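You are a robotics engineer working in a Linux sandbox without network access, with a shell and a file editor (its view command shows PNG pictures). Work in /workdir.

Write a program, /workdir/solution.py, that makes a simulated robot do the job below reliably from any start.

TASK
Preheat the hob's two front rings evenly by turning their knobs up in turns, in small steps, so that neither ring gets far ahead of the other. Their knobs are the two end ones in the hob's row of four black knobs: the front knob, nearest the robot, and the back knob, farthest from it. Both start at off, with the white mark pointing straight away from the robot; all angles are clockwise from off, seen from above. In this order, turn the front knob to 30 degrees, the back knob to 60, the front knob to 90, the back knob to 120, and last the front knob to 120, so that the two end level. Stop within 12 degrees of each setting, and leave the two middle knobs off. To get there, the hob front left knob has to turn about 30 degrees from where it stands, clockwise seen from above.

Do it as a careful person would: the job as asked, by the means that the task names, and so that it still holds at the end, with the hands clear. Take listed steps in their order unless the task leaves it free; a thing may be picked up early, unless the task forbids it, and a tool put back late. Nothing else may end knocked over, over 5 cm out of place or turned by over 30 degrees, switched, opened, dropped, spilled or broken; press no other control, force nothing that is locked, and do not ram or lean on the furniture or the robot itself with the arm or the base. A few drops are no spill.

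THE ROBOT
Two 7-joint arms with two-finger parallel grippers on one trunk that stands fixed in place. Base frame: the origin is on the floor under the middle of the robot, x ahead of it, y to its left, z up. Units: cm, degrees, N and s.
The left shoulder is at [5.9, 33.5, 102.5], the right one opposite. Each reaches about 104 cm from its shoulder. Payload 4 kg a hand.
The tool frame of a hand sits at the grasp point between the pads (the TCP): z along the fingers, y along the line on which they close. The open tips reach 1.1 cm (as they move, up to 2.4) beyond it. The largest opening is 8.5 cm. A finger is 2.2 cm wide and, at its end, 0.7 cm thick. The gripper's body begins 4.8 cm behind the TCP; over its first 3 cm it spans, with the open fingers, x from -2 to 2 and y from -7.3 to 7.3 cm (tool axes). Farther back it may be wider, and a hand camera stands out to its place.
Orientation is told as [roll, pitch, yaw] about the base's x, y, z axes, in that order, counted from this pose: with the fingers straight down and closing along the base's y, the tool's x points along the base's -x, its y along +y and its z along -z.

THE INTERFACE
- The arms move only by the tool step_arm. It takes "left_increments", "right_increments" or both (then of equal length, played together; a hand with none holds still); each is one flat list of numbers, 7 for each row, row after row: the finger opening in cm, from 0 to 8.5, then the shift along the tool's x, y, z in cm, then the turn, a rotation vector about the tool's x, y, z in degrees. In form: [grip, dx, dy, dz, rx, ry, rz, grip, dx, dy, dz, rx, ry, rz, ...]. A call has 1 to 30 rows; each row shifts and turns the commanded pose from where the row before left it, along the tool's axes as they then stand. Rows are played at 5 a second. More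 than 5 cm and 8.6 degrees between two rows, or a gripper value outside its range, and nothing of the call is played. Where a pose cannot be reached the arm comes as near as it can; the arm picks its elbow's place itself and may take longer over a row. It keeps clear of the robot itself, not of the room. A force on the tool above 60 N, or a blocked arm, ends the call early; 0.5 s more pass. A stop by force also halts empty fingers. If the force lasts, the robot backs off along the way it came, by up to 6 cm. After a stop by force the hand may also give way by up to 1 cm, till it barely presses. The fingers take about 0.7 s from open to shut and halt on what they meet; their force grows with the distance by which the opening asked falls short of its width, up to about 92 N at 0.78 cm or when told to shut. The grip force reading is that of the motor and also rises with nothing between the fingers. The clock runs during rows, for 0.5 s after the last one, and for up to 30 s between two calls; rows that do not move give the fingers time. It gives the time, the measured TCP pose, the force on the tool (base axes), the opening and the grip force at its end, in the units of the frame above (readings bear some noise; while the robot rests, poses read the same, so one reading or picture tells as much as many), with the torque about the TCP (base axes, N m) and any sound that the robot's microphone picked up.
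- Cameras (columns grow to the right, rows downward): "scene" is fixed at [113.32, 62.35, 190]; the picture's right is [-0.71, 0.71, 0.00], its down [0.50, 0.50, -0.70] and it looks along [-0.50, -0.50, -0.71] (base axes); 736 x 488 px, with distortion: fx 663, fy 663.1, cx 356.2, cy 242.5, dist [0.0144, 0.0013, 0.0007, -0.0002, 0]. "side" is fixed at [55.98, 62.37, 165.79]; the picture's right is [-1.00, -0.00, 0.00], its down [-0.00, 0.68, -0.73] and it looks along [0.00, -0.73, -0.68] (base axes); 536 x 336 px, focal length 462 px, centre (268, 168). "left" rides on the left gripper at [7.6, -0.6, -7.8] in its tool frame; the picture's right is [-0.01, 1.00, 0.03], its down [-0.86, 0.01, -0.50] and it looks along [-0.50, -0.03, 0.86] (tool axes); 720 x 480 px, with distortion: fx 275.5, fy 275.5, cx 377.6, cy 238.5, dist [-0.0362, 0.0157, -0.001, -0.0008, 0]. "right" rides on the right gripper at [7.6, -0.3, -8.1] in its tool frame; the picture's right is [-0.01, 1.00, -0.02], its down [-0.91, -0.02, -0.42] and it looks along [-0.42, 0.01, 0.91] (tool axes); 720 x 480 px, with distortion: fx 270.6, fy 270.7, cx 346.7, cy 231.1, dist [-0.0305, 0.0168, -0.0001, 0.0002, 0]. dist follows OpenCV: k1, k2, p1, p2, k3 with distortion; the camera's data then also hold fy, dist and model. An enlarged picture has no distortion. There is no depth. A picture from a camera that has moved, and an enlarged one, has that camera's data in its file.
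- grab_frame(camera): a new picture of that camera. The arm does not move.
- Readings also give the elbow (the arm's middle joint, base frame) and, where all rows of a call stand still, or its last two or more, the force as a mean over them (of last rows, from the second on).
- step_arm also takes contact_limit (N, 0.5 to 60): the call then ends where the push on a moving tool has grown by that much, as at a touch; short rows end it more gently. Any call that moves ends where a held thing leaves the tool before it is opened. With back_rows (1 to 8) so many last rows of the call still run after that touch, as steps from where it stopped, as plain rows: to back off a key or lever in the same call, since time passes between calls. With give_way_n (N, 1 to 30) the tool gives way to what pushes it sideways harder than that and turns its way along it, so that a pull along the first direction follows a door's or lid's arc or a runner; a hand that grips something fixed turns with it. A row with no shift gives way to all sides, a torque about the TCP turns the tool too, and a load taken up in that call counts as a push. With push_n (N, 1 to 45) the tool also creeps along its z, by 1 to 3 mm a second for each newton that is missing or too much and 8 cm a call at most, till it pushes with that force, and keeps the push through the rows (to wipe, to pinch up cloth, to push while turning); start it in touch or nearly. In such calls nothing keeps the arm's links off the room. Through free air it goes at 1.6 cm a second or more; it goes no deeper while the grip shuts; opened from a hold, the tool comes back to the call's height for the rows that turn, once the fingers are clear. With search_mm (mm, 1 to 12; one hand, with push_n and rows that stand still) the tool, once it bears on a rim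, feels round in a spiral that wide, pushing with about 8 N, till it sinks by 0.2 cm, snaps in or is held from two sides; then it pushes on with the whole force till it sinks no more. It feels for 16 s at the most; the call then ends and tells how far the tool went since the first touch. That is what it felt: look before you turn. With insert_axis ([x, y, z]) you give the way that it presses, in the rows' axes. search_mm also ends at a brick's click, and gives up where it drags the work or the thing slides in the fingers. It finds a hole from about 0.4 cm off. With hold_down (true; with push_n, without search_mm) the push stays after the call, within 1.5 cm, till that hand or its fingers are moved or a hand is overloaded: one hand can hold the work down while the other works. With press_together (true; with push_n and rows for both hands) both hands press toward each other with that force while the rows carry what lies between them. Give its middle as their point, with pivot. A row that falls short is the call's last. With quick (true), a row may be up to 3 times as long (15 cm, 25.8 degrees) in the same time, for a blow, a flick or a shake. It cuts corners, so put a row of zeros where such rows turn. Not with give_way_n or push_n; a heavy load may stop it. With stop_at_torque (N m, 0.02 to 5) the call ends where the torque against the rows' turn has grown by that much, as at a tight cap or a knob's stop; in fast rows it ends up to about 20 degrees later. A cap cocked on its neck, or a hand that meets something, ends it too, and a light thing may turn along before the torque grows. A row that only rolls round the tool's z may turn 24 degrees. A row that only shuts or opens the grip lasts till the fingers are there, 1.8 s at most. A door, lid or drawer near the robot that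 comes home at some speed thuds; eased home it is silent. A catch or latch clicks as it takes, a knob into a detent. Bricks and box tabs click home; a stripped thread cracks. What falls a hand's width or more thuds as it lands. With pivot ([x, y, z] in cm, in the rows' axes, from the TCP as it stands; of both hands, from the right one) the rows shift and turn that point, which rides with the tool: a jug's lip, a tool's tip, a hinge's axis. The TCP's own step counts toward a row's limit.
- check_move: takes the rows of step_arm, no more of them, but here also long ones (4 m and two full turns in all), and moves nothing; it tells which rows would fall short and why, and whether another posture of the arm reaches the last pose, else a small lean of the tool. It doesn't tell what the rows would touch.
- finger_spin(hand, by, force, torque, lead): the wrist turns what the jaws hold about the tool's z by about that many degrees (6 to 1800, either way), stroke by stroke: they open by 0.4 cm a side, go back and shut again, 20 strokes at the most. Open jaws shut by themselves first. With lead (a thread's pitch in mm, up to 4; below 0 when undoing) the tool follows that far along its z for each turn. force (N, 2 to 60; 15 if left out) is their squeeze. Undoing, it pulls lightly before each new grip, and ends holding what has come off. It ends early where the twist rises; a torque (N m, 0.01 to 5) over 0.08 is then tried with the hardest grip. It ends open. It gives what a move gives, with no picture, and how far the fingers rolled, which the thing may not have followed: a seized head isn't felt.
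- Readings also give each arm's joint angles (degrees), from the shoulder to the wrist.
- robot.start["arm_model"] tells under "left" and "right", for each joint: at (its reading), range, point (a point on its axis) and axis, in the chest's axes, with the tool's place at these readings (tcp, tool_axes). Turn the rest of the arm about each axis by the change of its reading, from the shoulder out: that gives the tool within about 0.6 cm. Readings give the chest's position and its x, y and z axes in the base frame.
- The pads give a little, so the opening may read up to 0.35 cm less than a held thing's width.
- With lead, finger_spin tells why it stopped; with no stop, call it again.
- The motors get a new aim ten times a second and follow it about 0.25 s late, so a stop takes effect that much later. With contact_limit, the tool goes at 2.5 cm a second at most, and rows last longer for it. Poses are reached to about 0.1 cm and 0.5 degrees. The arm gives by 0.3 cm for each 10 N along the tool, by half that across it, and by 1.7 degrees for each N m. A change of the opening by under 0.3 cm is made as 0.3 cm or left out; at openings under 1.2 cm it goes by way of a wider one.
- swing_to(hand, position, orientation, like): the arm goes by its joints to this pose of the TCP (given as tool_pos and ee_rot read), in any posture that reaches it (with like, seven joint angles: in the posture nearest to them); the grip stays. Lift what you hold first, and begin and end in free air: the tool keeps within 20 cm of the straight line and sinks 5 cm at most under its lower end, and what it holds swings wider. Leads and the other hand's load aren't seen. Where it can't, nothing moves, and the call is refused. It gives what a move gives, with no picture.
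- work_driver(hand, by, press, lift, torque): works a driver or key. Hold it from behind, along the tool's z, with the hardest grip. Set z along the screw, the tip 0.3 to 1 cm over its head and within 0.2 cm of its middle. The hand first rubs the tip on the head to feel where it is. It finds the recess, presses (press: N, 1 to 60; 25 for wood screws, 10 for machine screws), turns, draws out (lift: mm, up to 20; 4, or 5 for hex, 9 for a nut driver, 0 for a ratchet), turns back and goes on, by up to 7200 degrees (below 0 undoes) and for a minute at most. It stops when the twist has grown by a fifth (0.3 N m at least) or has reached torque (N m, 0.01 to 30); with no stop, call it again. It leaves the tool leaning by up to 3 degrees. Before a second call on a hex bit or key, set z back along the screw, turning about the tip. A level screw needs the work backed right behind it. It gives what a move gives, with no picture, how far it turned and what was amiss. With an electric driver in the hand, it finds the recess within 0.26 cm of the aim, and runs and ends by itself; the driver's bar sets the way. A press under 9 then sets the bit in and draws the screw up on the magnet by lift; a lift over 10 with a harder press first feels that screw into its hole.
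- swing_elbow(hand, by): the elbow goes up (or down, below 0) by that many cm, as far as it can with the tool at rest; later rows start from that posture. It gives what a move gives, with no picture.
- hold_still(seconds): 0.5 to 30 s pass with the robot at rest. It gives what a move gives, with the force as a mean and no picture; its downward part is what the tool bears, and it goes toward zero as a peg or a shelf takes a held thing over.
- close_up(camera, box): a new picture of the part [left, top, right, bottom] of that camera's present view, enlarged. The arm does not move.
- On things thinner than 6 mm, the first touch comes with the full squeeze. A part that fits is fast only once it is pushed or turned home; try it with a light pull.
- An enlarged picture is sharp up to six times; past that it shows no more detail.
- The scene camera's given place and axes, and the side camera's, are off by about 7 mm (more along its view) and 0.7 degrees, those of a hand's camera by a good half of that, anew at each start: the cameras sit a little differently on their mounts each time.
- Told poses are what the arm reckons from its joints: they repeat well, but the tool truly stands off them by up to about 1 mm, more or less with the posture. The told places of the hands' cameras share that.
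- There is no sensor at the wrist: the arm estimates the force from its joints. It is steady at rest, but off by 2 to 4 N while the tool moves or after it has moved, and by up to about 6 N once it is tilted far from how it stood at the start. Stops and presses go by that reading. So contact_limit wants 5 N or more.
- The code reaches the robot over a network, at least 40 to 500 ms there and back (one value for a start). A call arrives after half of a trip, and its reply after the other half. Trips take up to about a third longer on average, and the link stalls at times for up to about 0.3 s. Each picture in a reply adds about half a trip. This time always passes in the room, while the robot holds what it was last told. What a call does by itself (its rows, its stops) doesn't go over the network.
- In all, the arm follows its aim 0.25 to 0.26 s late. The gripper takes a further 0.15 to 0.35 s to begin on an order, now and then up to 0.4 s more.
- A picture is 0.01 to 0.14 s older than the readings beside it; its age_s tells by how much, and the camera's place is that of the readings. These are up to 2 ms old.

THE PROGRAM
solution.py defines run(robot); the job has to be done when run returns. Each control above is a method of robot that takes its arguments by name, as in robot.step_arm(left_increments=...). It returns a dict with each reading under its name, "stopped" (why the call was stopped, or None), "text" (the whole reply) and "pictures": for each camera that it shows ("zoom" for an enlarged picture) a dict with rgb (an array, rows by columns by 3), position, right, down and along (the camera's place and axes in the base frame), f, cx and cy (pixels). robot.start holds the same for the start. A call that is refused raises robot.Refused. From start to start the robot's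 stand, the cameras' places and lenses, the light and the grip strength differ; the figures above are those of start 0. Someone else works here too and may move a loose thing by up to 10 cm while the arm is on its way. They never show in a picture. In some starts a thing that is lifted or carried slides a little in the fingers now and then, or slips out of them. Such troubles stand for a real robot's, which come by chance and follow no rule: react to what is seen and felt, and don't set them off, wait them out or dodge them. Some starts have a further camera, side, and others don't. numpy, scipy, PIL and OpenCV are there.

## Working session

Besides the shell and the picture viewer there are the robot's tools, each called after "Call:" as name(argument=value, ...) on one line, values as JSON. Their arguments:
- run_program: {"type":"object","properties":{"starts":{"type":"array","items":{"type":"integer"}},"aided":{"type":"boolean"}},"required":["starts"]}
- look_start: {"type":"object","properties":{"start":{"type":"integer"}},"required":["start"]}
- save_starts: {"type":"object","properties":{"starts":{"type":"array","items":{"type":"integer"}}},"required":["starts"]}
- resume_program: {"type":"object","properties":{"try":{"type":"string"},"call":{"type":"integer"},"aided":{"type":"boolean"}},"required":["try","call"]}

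Start 0 reads:
time_s: 0.0
left_tool_pos: [40.59, 21.53, 115.24]
left_ee_rot: [-0.1, 0.1, 0.0]
left_force: [0.0, 0.0, 0.0]
left_wrist_torque: [0.0, 0.0, 0.0]
left_gripper_width: 8.51
left_finger_force: 0.0
left_joint angles: [-5.7, 8.6, -28.8, 78.8, 4.0, 93.7, 157.5]
left_elbow: [11.9, 34.18, 144.08]
right_tool_pos: [36.14, -10.5, 117.33]
right_ee_rot: [-0.1, 0.1, -0.1]
right_force: [0.0, 0.0, 0.0]
right_wrist_torque: [0.0, 0.0, 0.0]
right_gripper_width: 8.51
right_finger_force: 0.1
right_joint angles: [34.9, 8.9, -2.0, 73.3, 0.3, 97.8, 143.0]
right_elbow: [11.71, -29.7, 143.99]
chest position: [-0.02, 0.03, 102.47]
chest axes: [[1.0, 0.0, 0.0], [0.0, 1.0, 0.0], [0.0, 0.0, 1.0]]
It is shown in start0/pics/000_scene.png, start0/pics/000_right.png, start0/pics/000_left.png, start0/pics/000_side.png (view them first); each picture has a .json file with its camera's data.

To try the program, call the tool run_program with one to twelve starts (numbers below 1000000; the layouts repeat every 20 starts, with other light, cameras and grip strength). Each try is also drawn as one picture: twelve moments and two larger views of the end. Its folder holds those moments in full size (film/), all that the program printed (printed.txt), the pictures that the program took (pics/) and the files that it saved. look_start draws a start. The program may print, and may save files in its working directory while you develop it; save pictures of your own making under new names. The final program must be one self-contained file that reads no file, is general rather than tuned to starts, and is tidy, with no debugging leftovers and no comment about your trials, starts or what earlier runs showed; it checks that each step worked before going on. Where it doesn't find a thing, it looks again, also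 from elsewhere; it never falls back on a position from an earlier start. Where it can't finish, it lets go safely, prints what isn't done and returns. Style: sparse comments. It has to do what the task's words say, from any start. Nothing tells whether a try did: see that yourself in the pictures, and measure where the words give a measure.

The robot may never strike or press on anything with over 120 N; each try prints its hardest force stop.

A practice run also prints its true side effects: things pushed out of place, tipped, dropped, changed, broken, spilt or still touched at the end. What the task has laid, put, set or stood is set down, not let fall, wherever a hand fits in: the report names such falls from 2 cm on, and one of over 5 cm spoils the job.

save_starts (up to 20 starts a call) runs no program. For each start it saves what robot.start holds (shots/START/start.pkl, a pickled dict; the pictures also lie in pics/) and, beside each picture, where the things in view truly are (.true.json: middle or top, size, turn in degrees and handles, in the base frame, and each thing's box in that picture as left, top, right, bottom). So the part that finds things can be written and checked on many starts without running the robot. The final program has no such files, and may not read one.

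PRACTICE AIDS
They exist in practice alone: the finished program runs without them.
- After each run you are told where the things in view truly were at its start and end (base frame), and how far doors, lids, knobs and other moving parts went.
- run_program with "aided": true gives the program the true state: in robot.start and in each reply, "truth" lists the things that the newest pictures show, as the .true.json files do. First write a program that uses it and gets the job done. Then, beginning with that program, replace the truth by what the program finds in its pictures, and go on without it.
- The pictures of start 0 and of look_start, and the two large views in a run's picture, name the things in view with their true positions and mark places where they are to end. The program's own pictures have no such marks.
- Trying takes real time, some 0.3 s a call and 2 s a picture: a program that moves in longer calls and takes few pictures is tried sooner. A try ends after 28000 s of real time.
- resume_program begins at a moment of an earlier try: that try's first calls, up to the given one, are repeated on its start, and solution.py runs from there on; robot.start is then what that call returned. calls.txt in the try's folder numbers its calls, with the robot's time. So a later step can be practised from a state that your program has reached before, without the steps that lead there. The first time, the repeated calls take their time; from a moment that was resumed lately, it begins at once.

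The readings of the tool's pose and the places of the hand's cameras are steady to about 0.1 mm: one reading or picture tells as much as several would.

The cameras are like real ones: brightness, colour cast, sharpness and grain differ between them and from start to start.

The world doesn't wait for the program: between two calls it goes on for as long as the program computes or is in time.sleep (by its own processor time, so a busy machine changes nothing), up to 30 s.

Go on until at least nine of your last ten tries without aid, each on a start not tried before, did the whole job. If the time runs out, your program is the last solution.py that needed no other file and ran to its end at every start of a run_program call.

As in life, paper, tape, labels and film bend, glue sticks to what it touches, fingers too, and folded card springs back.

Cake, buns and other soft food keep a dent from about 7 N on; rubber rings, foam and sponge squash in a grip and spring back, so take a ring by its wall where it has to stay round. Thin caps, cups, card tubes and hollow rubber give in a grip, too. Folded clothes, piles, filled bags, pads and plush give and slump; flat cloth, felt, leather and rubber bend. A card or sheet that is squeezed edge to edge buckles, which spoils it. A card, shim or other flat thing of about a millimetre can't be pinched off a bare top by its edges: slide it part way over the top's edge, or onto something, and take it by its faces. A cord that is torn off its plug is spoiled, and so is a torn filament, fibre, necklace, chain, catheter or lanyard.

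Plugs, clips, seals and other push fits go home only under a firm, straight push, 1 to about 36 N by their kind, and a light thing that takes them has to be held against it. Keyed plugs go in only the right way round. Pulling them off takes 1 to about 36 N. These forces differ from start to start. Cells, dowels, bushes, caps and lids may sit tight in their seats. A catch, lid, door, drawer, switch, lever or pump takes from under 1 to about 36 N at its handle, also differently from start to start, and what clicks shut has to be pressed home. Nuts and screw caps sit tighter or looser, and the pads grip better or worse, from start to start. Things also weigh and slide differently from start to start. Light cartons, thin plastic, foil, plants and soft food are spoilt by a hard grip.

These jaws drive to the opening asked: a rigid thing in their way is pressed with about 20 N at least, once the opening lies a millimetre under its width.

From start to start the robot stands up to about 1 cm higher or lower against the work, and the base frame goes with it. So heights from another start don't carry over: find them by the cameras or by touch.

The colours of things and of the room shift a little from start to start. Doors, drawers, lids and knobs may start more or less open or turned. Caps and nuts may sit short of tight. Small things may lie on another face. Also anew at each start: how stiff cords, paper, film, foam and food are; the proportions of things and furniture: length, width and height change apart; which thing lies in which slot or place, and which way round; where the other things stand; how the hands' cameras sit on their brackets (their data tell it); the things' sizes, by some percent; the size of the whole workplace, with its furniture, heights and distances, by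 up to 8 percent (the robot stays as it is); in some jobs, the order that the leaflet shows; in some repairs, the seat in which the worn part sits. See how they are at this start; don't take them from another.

```bash
cd /workdir; ls -laR . | head -50; for f in start0/pics/*.json; do echo $f; cat $f; echo; done
```

```text
.:
total 16
drwxr-xr-x  4 agent agent 4096 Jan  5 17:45 .
drwxr-xr-x 22 root  root  4096 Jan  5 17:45 ..
drwxr-xr-x  2 agent agent 4096 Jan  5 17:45 pics
drwxr-xr-x  3 agent agent 4096 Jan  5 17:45 start0

./pics:
total 8
drwxr-xr-x 2 agent agent 4096 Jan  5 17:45 .
drwxr-xr-x 4 agent agent 4096 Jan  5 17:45 ..

./start0:
total 12
drwxr-xr-x 3 agent agent 4096 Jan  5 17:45 .
drwxr-xr-x 4 agent agent 4096 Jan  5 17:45 ..
drwxr-xr-x 2 agent agent 4096 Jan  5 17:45 pics

./start0/pics:
total 1400
drwxr-xr-x 2 agent agent   4096 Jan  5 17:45 .
drwxr-xr-x 3 agent agent   4096 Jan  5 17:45 ..
-rw-r--r-- 1 agent agent    274 Jan  1  1970 000_left.json
-rw-r--r-- 1 agent agent 363585 Jan  1  1970 000_left.png
-rw-r--r-- 1 agent agent    276 Jan  1  1970 000_right.json
-rw-r--r-- 1 agent agent 361174 Jan  1  1970 000_right.png
-rw-r--r-- 1 agent agent    273 Jan  1  1970 000_scene.json
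-rw-r--r-- 1 agent agent 460678 Jan  1  1970 000_scene.png
-rw-r--r-- 1 agent agent    194 Jan  1  1970 000_side.json
-rw-r--r-- 1 agent agent 215441 Jan  1  1970 000_side.png
start0/pics/000_left.json
{"position": [32.9, 21.06, 123.09], "right": [0.0094, 0.9996, -0.0264], "down": [0.8655, 0.0051, 0.501], "along": [0.5008, -0.0276, -0.8651], "f": 275.5, "cx": 377.6, "cy": 238.5, "fy": 275.5, "dist": [-0.0362, 0.0157, -0.001, -0.0008, 0], "model": "radial", "age_s": 0.023}
start0/pics/000_right.json
{"position": [28.52, -10.74, 125.41], "right": [0.0154, 0.9997, 0.0189], "down": [0.9095, -0.0219, 0.4153], "along": [0.4156, 0.0108, -0.9095], "f": 270.6, "cx": 346.7, "cy": 231.1, "fy": 270.7, "dist": [-0.0305, 0.0168, -0.0001, 0.0002, 0], "model": "radial", "age_s": 0.044}
start0/pics/000_scene.json
{"position": [113.32, 62.35, 190.0], "right": [-0.7073, 0.7069, 0.0], "down": [0.5026, 0.5029, -0.7032], "along": [-0.4971, -0.4974, -0.711], "f": 663.0, "cx": 356.2, "cy": 242.5, "fy": 663.1, "dist": [0.0144, 0.0013, 0.0007, -0.0002, 0], "model": "radial", "age_s": 0.035}
start0/pics/000_side.json
{"position": [55.98, 62.37, 165.79], "right": [-1.0, -0.0009, 0.0], "down": [-0.0006, 0.6827, -0.7307], "along": [0.0007, -0.7307, -0.6827], "f": 461.6, "cx": 268.0, "cy": 168.0, "age_s": 0.018}
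```

View /workdir/start0/pics/000_scene.png

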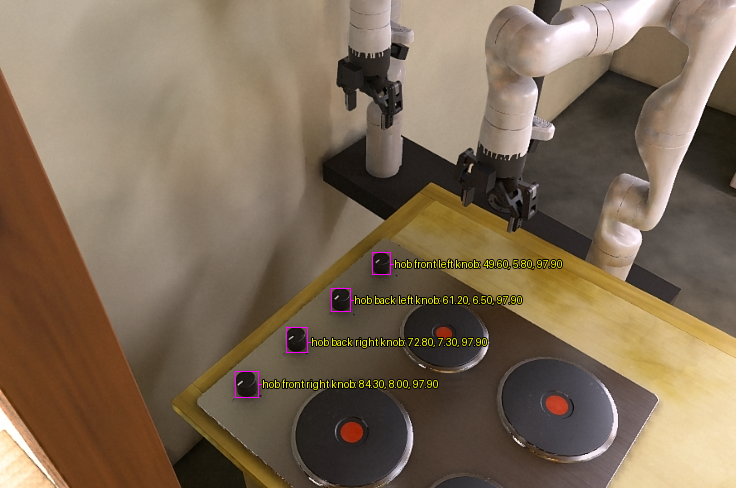

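View /workdir/start0/pics/000_right.png

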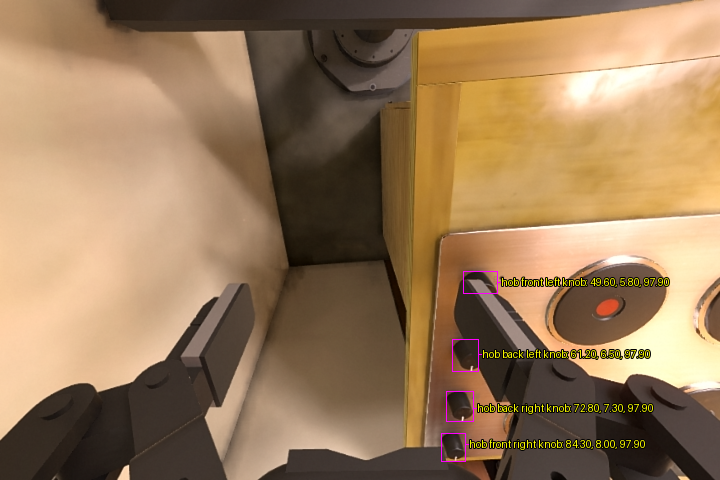

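View /workdir/start0/pics/000_left.png

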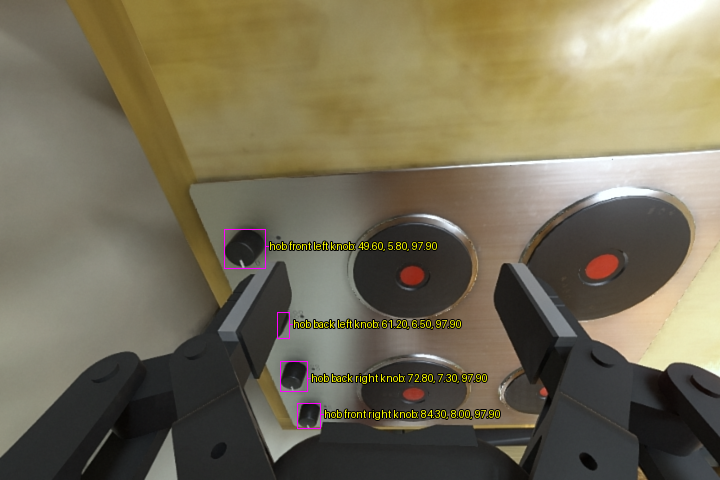

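View /workdir/start0/pics/000_side.png

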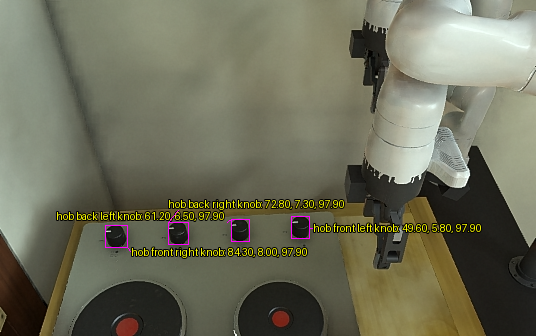

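Call:
save_starts(starts=[0,1,2,3,4,5,6,7,8,9,10,11,12,13,14,15,16,17,18,19])

```text
shots/0: start.pkl, pics/000_scene.true.json, pics/000_right.true.json, pics/000_left.true.json, pics/000_side.true.json
shots/1: start.pkl, pics/000_scene.true.json, pics/000_right.true.json, pics/000_left.true.json, pics/000_side.true.json
shots/2: start.pkl, pics/000_scene.true.json, pics/000_right.true.json, pics/000_left.true.json, pics/000_side.true.json
shots/3: start.pkl, pics/000_scene.true.json, pics/000_right.true.json, pics/000_left.true.json, pics/000_side.true.json
shots/4: start.pkl, pics/000_scene.true.json, pics/000_right.true.json, pics/000_left.true.json, pics/000_side.true.json
shots/5: start.pkl, pics/000_scene.true.json, pics/000_right.true.json, pics/000_left.true.json, pics/000_side.true.json
shots/6: start.pkl, pics/000_scene.true.json, pics/000_right.true.json, pics/000_left.true.json, pics/000_side.true.json
shots/7: start.pkl, pics/000_scene.true.json, pics/000_right.true.json, pics/000_left.true.json, pics/000_side.true.json
shots/8: start.pkl, pics/000_scene.true.json, pics/000_right.true.json, pics/000_left.true.json, pics/000_side.true.json
shots/9: start.pkl, pics/000_scene.true.json, pics/000_right.true.json, pics/000_left.true.json, pics/000_side.true.json
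shots/10: start.pkl, pics/000_scene.true.json, pics/000_right.true.json, pics/000_left.true.json, pics/000_side.true.json
shots/11: start.pkl, pics/000_scene.true.json, pics/000_right.true.json, pics/000_left.true.json, pics/000_side.true.json
shots/12: start.pkl, pics/000_scene.true.json, pics/000_right.true.json, pics/000_left.true.json, pics/000_side.true.json
shots/13: start.pkl, pics/000_scene.true.json, pics/000_right.true.json, pics/000_left.true.json, pics/000_side.true.json
shots/14: start.pkl, pics/000_scene.true.json, pics/000_right.true.json, pics/000_left.true.json, pics/000_side.true.json
shots/15: start.pkl, pics/000_scene.true.json, pics/000_right.true.json, pics/000_left.true.json, pics/000_side.true.json
shots/16: start.pkl, pics/000_scene.true.json, pics/000_right.true.json, pics/000_left.true.json, pics/000_side.true.json
shots/17: start.pkl, pics/000_scene.true.json, pics/000_right.true.json, pics/000_left.true.json, pics/000_side.true.json
shots/18: start.pkl, pics/000_scene.true.json, pics/000_right.true.json, pics/000_left.true.json, pics/000_side.true.json
shots/19: start.pkl, pics/000_scene.true.json, pics/000_right.true.json, pics/000_left.true.json, pics/000_side.true.json
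```

```bash
cd /workdir; ls shots/0 shots/0/pics; cat shots/0/pics/000_scene.true.json; echo; python3 -c "
import pickle, json, numpy as np
s=pickle.load(open('shots/0/start.pkl','rb'))
for k,v in s.items():
    if k=='pictures':
        for c,p in v.items(): print(c,{a:(b if a!='rgb' else (b.shape,b.dtype)) for a,b in p.items()})
    else: print(repr(k),v)
for i in range(20):
    s=pickle.load(open(f'shots/{i}/start.pkl','rb'))
    print(i,list(s['pictures']),s['left_tool_pos'],s['left_ee_rot'],s['right_tool_pos'],s['right_ee_rot'],s['pictures']['scene']['position'],s['chest position'])
"; nproc; python3 -c "import cv2,scipy,numpy;print(cv2.__version__,scipy.__version__,numpy.__version__)"
```

```text
shots/0:
pics
start.pkl

shots/0/pics:
000_left.json
000_left.png
000_left.true.json
000_right.json
000_right.png
000_right.true.json
000_scene.json
000_scene.png
000_scene.true.json
000_side.json
000_side.png
000_side.true.json
{"time_s": 0.0, "things": [{"name": "hob front left knob", "centre": [49.6, 5.8, 97.9], "handles": [[49.6, 5.8, 98.2]], "moves": "turns", "axis": [0.0, 0.0, 1.0], "pivot": [49.6, 5.8, 96.5], "now": 180.0, "shut_open": [180.0, 0.0], "box": [372, 252, 390, 274]}, {"name": "hob front right knob", "centre": [84.3, 8.0, 97.9], "handles": [[84.3, 8.0, 98.2]], "moves": "turns", "axis": [0.0, 0.0, 1.0], "pivot": [84.3, 8.0, 96.5], "now": 180.0, "shut_open": [180.0, 0.0], "box": [235, 371, 258, 397]}, {"name": "hob back left knob", "centre": [61.2, 6.5, 97.9], "handles": [[61.2, 6.5, 98.2]], "moves": "turns", "axis": [0.0, 0.0, 1.0], "pivot": [61.2, 6.5, 96.5], "now": 180.0, "shut_open": [180.0, 0.0], "box": [331, 288, 350, 311]}, {"name": "hob back right knob", "centre": [72.8, 7.3, 97.9], "handles": [[72.8, 7.3, 98.2]], "moves": "turns", "axis": [0.0, 0.0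, 1.0], "pivot": [72.8, 7.3, 96.5], "now": 180.0, "shut_open": [180.0, 0.0], "box": [286, 327, 307, 352]}]}
'stopped' None
'text' time_s: 0.0
left_tool_pos: [40.59, 21.53, 115.24]
left_ee_rot: [-0.1, 0.1, 0.0]
left_force: [0.0, 0.0, 0.0]
left_wrist_torque: [0.0, 0.0, 0.0]
left_gripper_width: 8.51
left_finger_force: 0.0
left_joint angles: [-5.7, 8.6, -28.8, 78.8, 4.0, 93.7, 157.5]
left_elbow: [11.9, 34.18, 144.08]
right_tool_pos: [36.14, -10.5, 117.33]
right_ee_rot: [-0.1, 0.1, -0.1]
right_force: [0.0, 0.0, 0.0]
right_wrist_torque: [0.0, 0.0, 0.0]
right_gripper_width: 8.51
right_finger_force: 0.1
right_joint angles: [34.9, 8.9, -2.0, 73.3, 0.3, 97.8, 143.0]
right_elbow: [11.71, -29.7, 143.99]
chest position: [-0.02, 0.03, 102.47]
chest axes: [[1.0, 0.0, 0.0], [0.0, 1.0, 0.0], [0.0, 0.0, 1.0]]
'time_s' 0.0
'left_tool_pos' [40.59, 21.53, 115.24]
'left_ee_rot' [-0.1, 0.1, 0.0]
'left_force' [0.0, 0.0, 0.0]
'left_wrist_torque' [0.0, 0.0, 0.0]
'left_gripper_width' 8.51
'left_finger_force' 0.0
'left_joint angles' [-5.7, 8.6, -28.8, 78.8, 4.0, 93.7, 157.5]
'left_elbow' [11.9, 34.18, 144.08]
'right_tool_pos' [36.14, -10.5, 117.33]
'right_ee_rot' [-0.1, 0.1, -0.1]
'right_force' [0.0, 0.0, 0.0]
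'right_wrist_torque' [0.0, 0.0, 0.0]
'right_gripper_width' 8.51
'right_finger_force' 0.1
'right_joint angles' [34.9, 8.9, -2.0, 73.3, 0.3, 97.8, 143.0]
'right_elbow' [11.71, -29.7, 143.99]
'chest position' [-0.02, 0.03, 102.47]
'chest axes' [[1.0, 0.0, 0.0], [0.0, 1.0, 0.0], [0.0, 0.0, 1.0]]
scene {'position': array([113.32,  62.35, 190.  ]), 'right': array([-0.7073,  0.7069,  0.    ]), 'down': array([ 0.5026,  0.5029, -0.7032]), 'along': array([-0.4971, -0.4974, -0.711 ]), 'f': 663.0, 'cx': 356.2, 'cy': 242.5, 'fy': 663.1, 'dist': array([ 0.0144,  0.0013,  0.0007, -0.0002,  0.    ]), 'model': 'radial', 'age_s': 0.035, 'rgb': ((488, 736, 3), dtype('uint8'))}
right {'position': array([ 28.52, -10.74, 125.41]), 'right': array([0.0154, 0.9997, 0.0189]), 'down': array([ 0.9095, -0.0219,  0.4153]), 'along': array([ 0.4156,  0.0108, -0.9095]), 'f': 270.6, 'cx': 346.7, 'cy': 231.1, 'fy': 270.7, 'dist': array([-0.0305,  0.0168, -0.0001,  0.0002,  0.    ]), 'model': 'radial', 'age_s': 0.044, 'rgb': ((480, 720, 3), dtype('uint8'))}
left {'position': array([ 32.9 ,  21.06, 123.09]), 'right': array([ 0.0094,  0.9996, -0.0264]), 'down': array([0.8655, 0.0051, 0.501 ]), 'along': array([ 0.5008, -0.0276, -0.8651]), 'f': 275.5, 'cx': 377.6, 'cy': 238.5, 'fy': 275.5, 'dist': array([-0.0362,  0.0157, -0.001 , -0.0008,  0.    ]), 'model': 'radial', 'age_s': 0.023, 'rgb': ((480, 720, 3), dtype('uint8'))}
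side {'position': array([ 55.98,  62.37, 165.79]), 'right': array([-1.e+00, -9.e-04,  0.e+00]), 'down': array([-6.000e-04,  6.827e-01, -7.307e-01]), 'along': array([ 7.000e-04, -7.307e-01, -6.827e-01]), 'f': 461.6, 'cx': 268.0, 'cy': 168.0, 'age_s': 0.018, 'rgb': ((336, 536, 3), dtype('uint8'))}
'arm_model' {'left': {'at': [-5.73, 8.57, -28.79, 78.79, 4.04, 93.7, 157.48], 'range': [[-175.0, 175.0], [-126.0, 126.0], [-175.0, 175.0], [2.0, 145.0], [-175.0, 175.0], [-117.0, 117.0], [-175.0, 175.0]], 'point': [[6.0, 33.0, -12.84], [5.95, 33.53, 0.0], [9.0, 34.48, 20.8], [11.88, 34.21, 41.65], [30.85, 25.66, 43.03], [40.6, 21.59, 43.71], [40.58, 21.55, 26.97]], 'axis': [[0.0, 0.0, -1.0], [-0.0999, 0.995, 0.0], [0.1483, 0.0149, 0.9888], [0.3863, 0.9196, -0.0718], [0.9218, -0.3823, 0.0641], [0.3832, 0.9237, -0.0016], [-0.001, -0.0013, -1.0]], 'slides': [False, False, False, False, False, False, False], 'tcp': [40.57, 21.53, 12.76], 'tool_axes': [[-1.0, 0.0001, 0.001], [0.0001, 1.0, -0.0013], [-0.001, -0.0013, -1.0]]}, 'right': {'at': [34.92, 8.95, -2.04, 73.34, 0.35, 97.81, 142.99], 'range': [[-175.0, 175.0], [-126.0, 126.0], [-175.0, 175.0], [2.0, 145.0], [-175.0, 175.0], [-117.0, 117.0], [-175.0, 175.0]], 'point': [[6.0, -33.0, -12.84], [6.31, -33.44, 0.0], [9.36, -32.09, 20.78], [11.66, -29.71, 41.57], [27.79, -16.8, 44.37], [36.18, -10.48, 45.8], [36.15, -10.49, 29.05]], 'axis': [[0.0, 0.0, 1.0], [-0.5725, 0.8199, 0.0], [-0.1275, -0.089, -0.9878], [-0.6009, 0.7993, 0.0055], [-0.7925, -0.5949, -0.1344], [-0.6003, 0.7998, -0.0005], [0.001, 0.0013, 1.0]], 'slides': [False, False, False, False, False, False, False], 'tcp': [36.13, -10.51, 14.85], 'tool_axes': [[-1.0, 0.002, 0.001], [0.002, 1.0, -0.0013], [-0.001, -0.0013, -1.0]]}}
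0 ['scene', 'right', 'left', 'side'] [40.59, 21.53, 115.24] [-0.1, 0.1, 0.0] [36.14, -10.5, 117.33] [-0.1, 0.1, -0.1] [113.32  62.35 190.  ] [-0.02, 0.03, 102.47]
1 ['scene', 'right', 'left', 'side'] [44.41, 11.85, 111.42] [0.0, 0.0, 0.0] [38.36, -25.26, 117.5] [0.0, 0.0, 0.0] [ 68.3   68.26 186.66] [-0.02, -0.02, 102.49]
2 ['scene', 'right', 'left', 'side'] [45.86, 2.71, 114.79] [0.0, 0.0, -0.1] [35.84, -28.79, 118.13] [0.0, 0.0, 0.0] [ 71.14  26.72 168.63] [-0.02, -0.0, 102.47]
3 ['scene', 'right', 'left', 'side'] [36.96, -6.99, 116.7] [0.0, 0.0, 0.0] [35.73, -41.0, 116.56] [0.0, 0.0, 0.1] [ 85.71  -2.93 162.82] [0.0, -0.0, 102.49]
4 ['scene', 'right', 'left', 'side'] [45.17, 8.67, 111.29] [0.1, 0.0, 0.0] [45.34, -29.93, 106.26] [0.0, 0.1, 0.2] [ 97.93  35.58 145.31] [-0.01, 0.0, 102.47]
5 ['scene', 'right', 'left', 'side'] [43.33, 15.38, 109.33] [0.0, 0.0, 0.0] [48.17, -34.02, 108.93] [0.0, 0.0, 0.0] [ 91.34  15.87 163.26] [0.01, 0.0, 102.48]
6 ['scene', 'right', 'left', 'side'] [37.63, -0.66, 122.83] [0.0, 0.1, 0.0] [34.86, -29.9, 120.89] [0.0, 0.0, 0.1] [ 94.81  15.84 177.34] [-0.02, 0.0, 102.49]
7 ['scene', 'right', 'left', 'side'] [34.49, 15.04, 116.74] [0.0, 0.0, -0.1] [39.51, -23.44, 116.73] [0.1, 0.1, -0.2] [ 68.87  41.76 178.13] [0.02, 0.02, 102.49]
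8 ['scene', 'right', 'left', 'side'] [54.03, 5.98, 111.43] [0.0, 0.0, 0.0] [39.2, -24.08, 118.93] [0.0, -0.2, 0.0] [ 97.24  29.38 160.35] [-0.0, -0.0, 102.47]
9 ['scene', 'right', 'left', 'side'] [37.18, -5.19, 120.8] [-0.1, 0.1, -0.2] [36.42, -40.3, 120.16] [0.0, 0.1, -0.1] [112.3  -59.6  158.81] [0.0, 0.01, 102.49]
10 ['scene', 'right', 'left', 'side'] [33.37, 17.32, 117.5] [0.0, 0.0, 0.0] [35.79, -11.59, 117.49] [0.0, 0.0, 0.0] [124.9   37.85 185.02] [-0.0, -0.01, 102.48]
11 ['scene', 'right', 'left', 'side'] [44.2, 12.9, 113.6] [-0.1, -0.1, 0.1] [47.66, -26.14, 106.88] [0.1, -0.1, 0.0] [102.43  33.26 144.04] [0.0, -0.01, 102.49]
12 ['scene', 'right', 'left', 'side'] [45.54, 6.22, 114.42] [0.0, -0.1, 0.0] [39.46, -23.65, 114.37] [0.0, 0.0, 0.0] [ 86.02  41.72 163.98] [-0.0, 0.01, 102.48]
13 ['scene', 'right', 'left', 'side'] [35.61, 11.87, 119.51] [0.0, 0.0, -0.1] [40.9, -21.13, 113.32] [0.1, -0.1, -0.2] [118.5   17.38 153.27] [-0.0, -0.01, 102.49]
14 ['scene', 'right', 'left', 'side'] [43.44, 14.9, 113.89] [0.0, 0.0, 0.0] [42.02, -18.57, 108.51] [0.0, 0.0, 0.1] [104.53  49.33 145.17] [0.01, -0.01, 102.47]
15 ['scene', 'right', 'left', 'side'] [43.99, 13.35, 110.16] [0.0, -0.1, -0.2] [41.43, -20.0, 109.81] [0.0, 0.1, -0.2] [128.25  41.44 179.16] [0.0, 0.0, 102.49]
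16 ['scene', 'right', 'left', 'side'] [33.35, 17.46, 118.75] [0.0, 0.1, 0.1] [33.95, -16.13, 119.61] [0.0, 0.0, 0.0] [ 78.11  66.15 149.27] [-0.01, 0.01, 102.49]
17 ['scene', 'right', 'left', 'side'] [34.94, 13.99, 116.94] [-0.1, 0.0, 0.0] [33.33, -17.5, 118.44] [0.0, -0.1, -0.1] [ 95.22  52.34 155.67] [0.0, 0.0, 102.47]
18 ['scene', 'right', 'left', 'side'] [36.96, 6.93, 113.42] [0.0, 0.0, 0.0] [33.28, -17.52, 119.27] [0.1, 0.0, 0.0] [136.67  43.15 177.01] [-0.01, 0.0, 102.48]
19 ['scene', 'right', 'left', 'side'] [43.47, 14.95, 106.38] [0.0, 0.0, 0.1] [41.06, -20.67, 109.2] [0.0, 0.0, 0.0] [100.17  24.69 158.14] [-0.01, 0.0, 102.48]
2
4.12.0 1.16.1 2.3.5
```

```bash
cd /workdir; cat > tools.py <<'E'
import pickle, json, glob, numpy as np, cv2
def truth(i):
    d={}
    for f in glob.glob(f'shots/{i}/pics/*.true.json'):
        for t in json.load(open(f))['things']: d[t['name']]=t
    return d
def load(i): return pickle.load(open(f'shots/{i}/start.pkl','rb'))
def sheet(ims,cols,size,name,labels=None):
    ims=[cv2.resize(im,size,interpolation=cv2.INTER_AREA) for im in ims]
    for k,im in enumerate(ims):
        cv2.putText(im,str(labels[k] if labels else k),(5,20),0,0.6,(0,255,0),2)
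    while len(ims)%cols: ims.append(np.zeros_like(ims[0]))
    S=np.vstack([np.hstack(ims[r:r+cols]) for r in range(0,len(ims),cols)])
    cv2.imwrite(name,S[...,::-1])
E
python3 -c "
from tools import *
for i in range(20):
    t=truth(i)
    print(i,[(n.replace('hob ','').replace(' knob',''),v.get('centre'),v.get('pivot',[0,0,0])[2],v.get('now')) for n,v in sorted(t.items(),key=lambda a:a[1].get('centre',[0])[0])])
import os; os.makedirs('v',exist_ok=True)
for c in ['scene','left','right','side']:
    sheet([load(i)['pictures'][c]['rgb'] for i in range(20)],4,(480,320),f'v/{c}.png')
"
```

```text
0 [('front left', [49.6, 5.8, 97.9], 96.5, 180.0), ('back left', [61.2, 6.5, 97.9], 96.5, 180.0), ('back right', [72.8, 7.3, 97.9], 96.5, 180.0), ('front right', [84.3, 8.0, 97.9], 96.5, 180.0)]
1 [('front left', [53.1, -7.5, 90.4], 89.1, 180.0), ('back left', [64.3, -7.7, 90.4], 89.1, 180.0), ('back right', [75.5, -7.9, 90.4], 89.1, 180.0), ('front right', [86.7, -8.1, 90.4], 89.1, 180.0)]
2 [('front left', [42.5, -15.4, 92.8], 91.4, 180.0), ('back left', [54.1, -16.7, 92.8], 91.4, 180.0), ('back right', [65.6, -18.0, 92.8], 91.4, 180.0), ('front right', [77.1, -19.3, 92.8], 91.4, 180.0)]
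3 [('front left', [38.1, -31.0, 91.0], 89.8, 180.0), ('back left', [46.3, -37.5, 91.0], 89.8, 180.0), ('back right', [54.5, -44.1, 91.0], 89.8, 180.0), ('front right', [62.7, -50.7, 91.0], 89.8, 180.0)]
4 [('front left', [49.1, -16.3, 88.4], 87.1, 180.0), ('back left', [60.3, -17.1, 88.4], 87.1, 180.0), ('back right', [71.4, -17.9, 88.4], 87.1, 180.0), ('front right', [82.6, -18.6, 88.4], 87.1, 180.0)]
5 [('front left', [42.2, -8.9, 90.4], 89.0, 180.0), ('spice drawer', [45.2, 20.4, 74.7], 0, 0.0), ('back left', [53.9, -9.2, 90.4], 89.0, 180.0), ('back right', [65.7, -9.6, 90.4], 89.0, 180.0), ('front right', [77.4, -10.0, 90.4], 89.0, 180.0)]
6 [('front left', [54.3, -25.7, 98.0], 96.4, 180.0), ('back left', [67.5, -27.2, 98.0], 96.4, 180.0), ('front right', [93.8, -30.1, 98.0], 96.4, 180.0)]
7 [('front left', [50.2, -3.4, 102.2], 100.7, 180.0), ('back left', [62.0, -2.9, 102.2], 100.7, 180.0), ('back right', [73.8, -2.5, 102.2], 100.7, 180.0), ('front right', [85.7, -2.0, 102.2], 100.7, 180.0)]
8 [('spice drawer', [49.5, 18.6, 78.1], 0, 4.2), ('front left', [50.1, -11.1, 94.3], 92.9, 180.0), ('back left', [61.7, -12.4, 94.3], 92.9, 180.0), ('back right', [73.4, -13.6, 94.3], 92.9, 180.0), ('front right', [85.0, -14.9, 94.3], 92.9, 180.0)]
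9 [('front left', [41.2, -32.2, 101.7], 100.1, 180.0), ('back left', [51.6, -40.7, 101.7], 100.1, 180.0), ('spice drawer', [61.4, -5.6, 84.1], 0, 4.45), ('back right', [62.0, -49.2, 101.7], 100.1, 180.0), ('front right', [72.4, -57.6, 101.7], 100.1, 180.0)]
10 [('front left', [52.0, 2.9, 91.2], 89.9, 180.0), ('back left', [62.4, 3.8, 91.2], 89.9, 180.0), ('front right', [83.3, 5.6, 91.2], 89.9, 180.0)]
11 [('spice drawer', [46.0, 25.4, 74.5], 0, 0.0), ('front left', [47.0, -1.9, 90.0], 88.8, 180.0), ('back left', [57.7, -2.1, 90.0], 88.8, 180.0), ('back right', [68.5, -2.3, 90.0], 88.8, 180.0), ('front right', [79.3, -2.5, 90.0], 88.8, 180.0)]
12 [('front left', [45.9, -10.5, 99.9], 98.4, 180.0), ('back left', [58.7, -11.9, 99.9], 98.4, 180.0), ('back right', [71.5, -13.3, 99.9], 98.4, 180.0), ('front right', [84.3, -14.7, 99.9], 98.4, 180.0)]
13 [('front left', [51.2, -5.1, 98.7], 97.3, 180.0), ('back left', [62.9, -5.8, 98.7], 97.3, 180.0), ('back right', [74.7, -6.5, 98.7], 97.3, 180.0), ('front right', [86.5, -7.2, 98.7], 97.3, 180.0)]
14 [('spice drawer', [51.0, 25.7, 75.6], 0, 3.06), ('front left', [56.1, -2.7, 91.3], 90.0, 180.0), ('back left', [67.4, -1.6, 91.3], 90.0, 180.0), ('back right', [78.8, -0.5, 91.3], 90.0, 180.0), ('front right', [90.2, 0.6, 91.3], 90.0, 180.0)]
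15 [('front left', [54.2, -8.9, 90.5], 89.2, 180.0), ('back left', [65.2, -9.8, 90.5], 89.2, 180.0), ('back right', [76.1, -10.7, 90.5], 89.2, 180.0), ('front right', [87.0, -11.6, 90.5], 89.2, 180.0)]
16 [('spice drawer', [43.9, 27.9, 80.9], 0, 3.9), ('front left', [51.6, -1.3, 97.9], 96.5, 180.0), ('back left', [63.2, -0.7, 97.9], 96.5, 180.0), ('front right', [86.3, 0.5, 97.9], 96.5, 180.0)]
17 [('front left', [57.4, -1.6, 92.0], 90.7, 180.0), ('back left', [68.2, -0.6, 92.0], 90.7, 180.0), ('front right', [89.9, 1.4, 92.0], 90.7, 180.0)]
18 [('front left', [51.6, -9.0, 98.9], 97.4, 180.0), ('back left', [63.8, -9.8, 98.9], 97.4, 180.0), ('front right', [88.2, -11.4, 98.9], 97.4, 180.0)]
19 [('front left', [46.9, -3.2, 89.0], 87.6, 180.0), ('back left', [58.8, -2.9, 89.0], 87.6, 180.0), ('back right', [70.7, -2.5, 89.0], 87.6, 180.0), ('front right', [82.6, -2.1, 89.0], 87.6, 180.0)]
```

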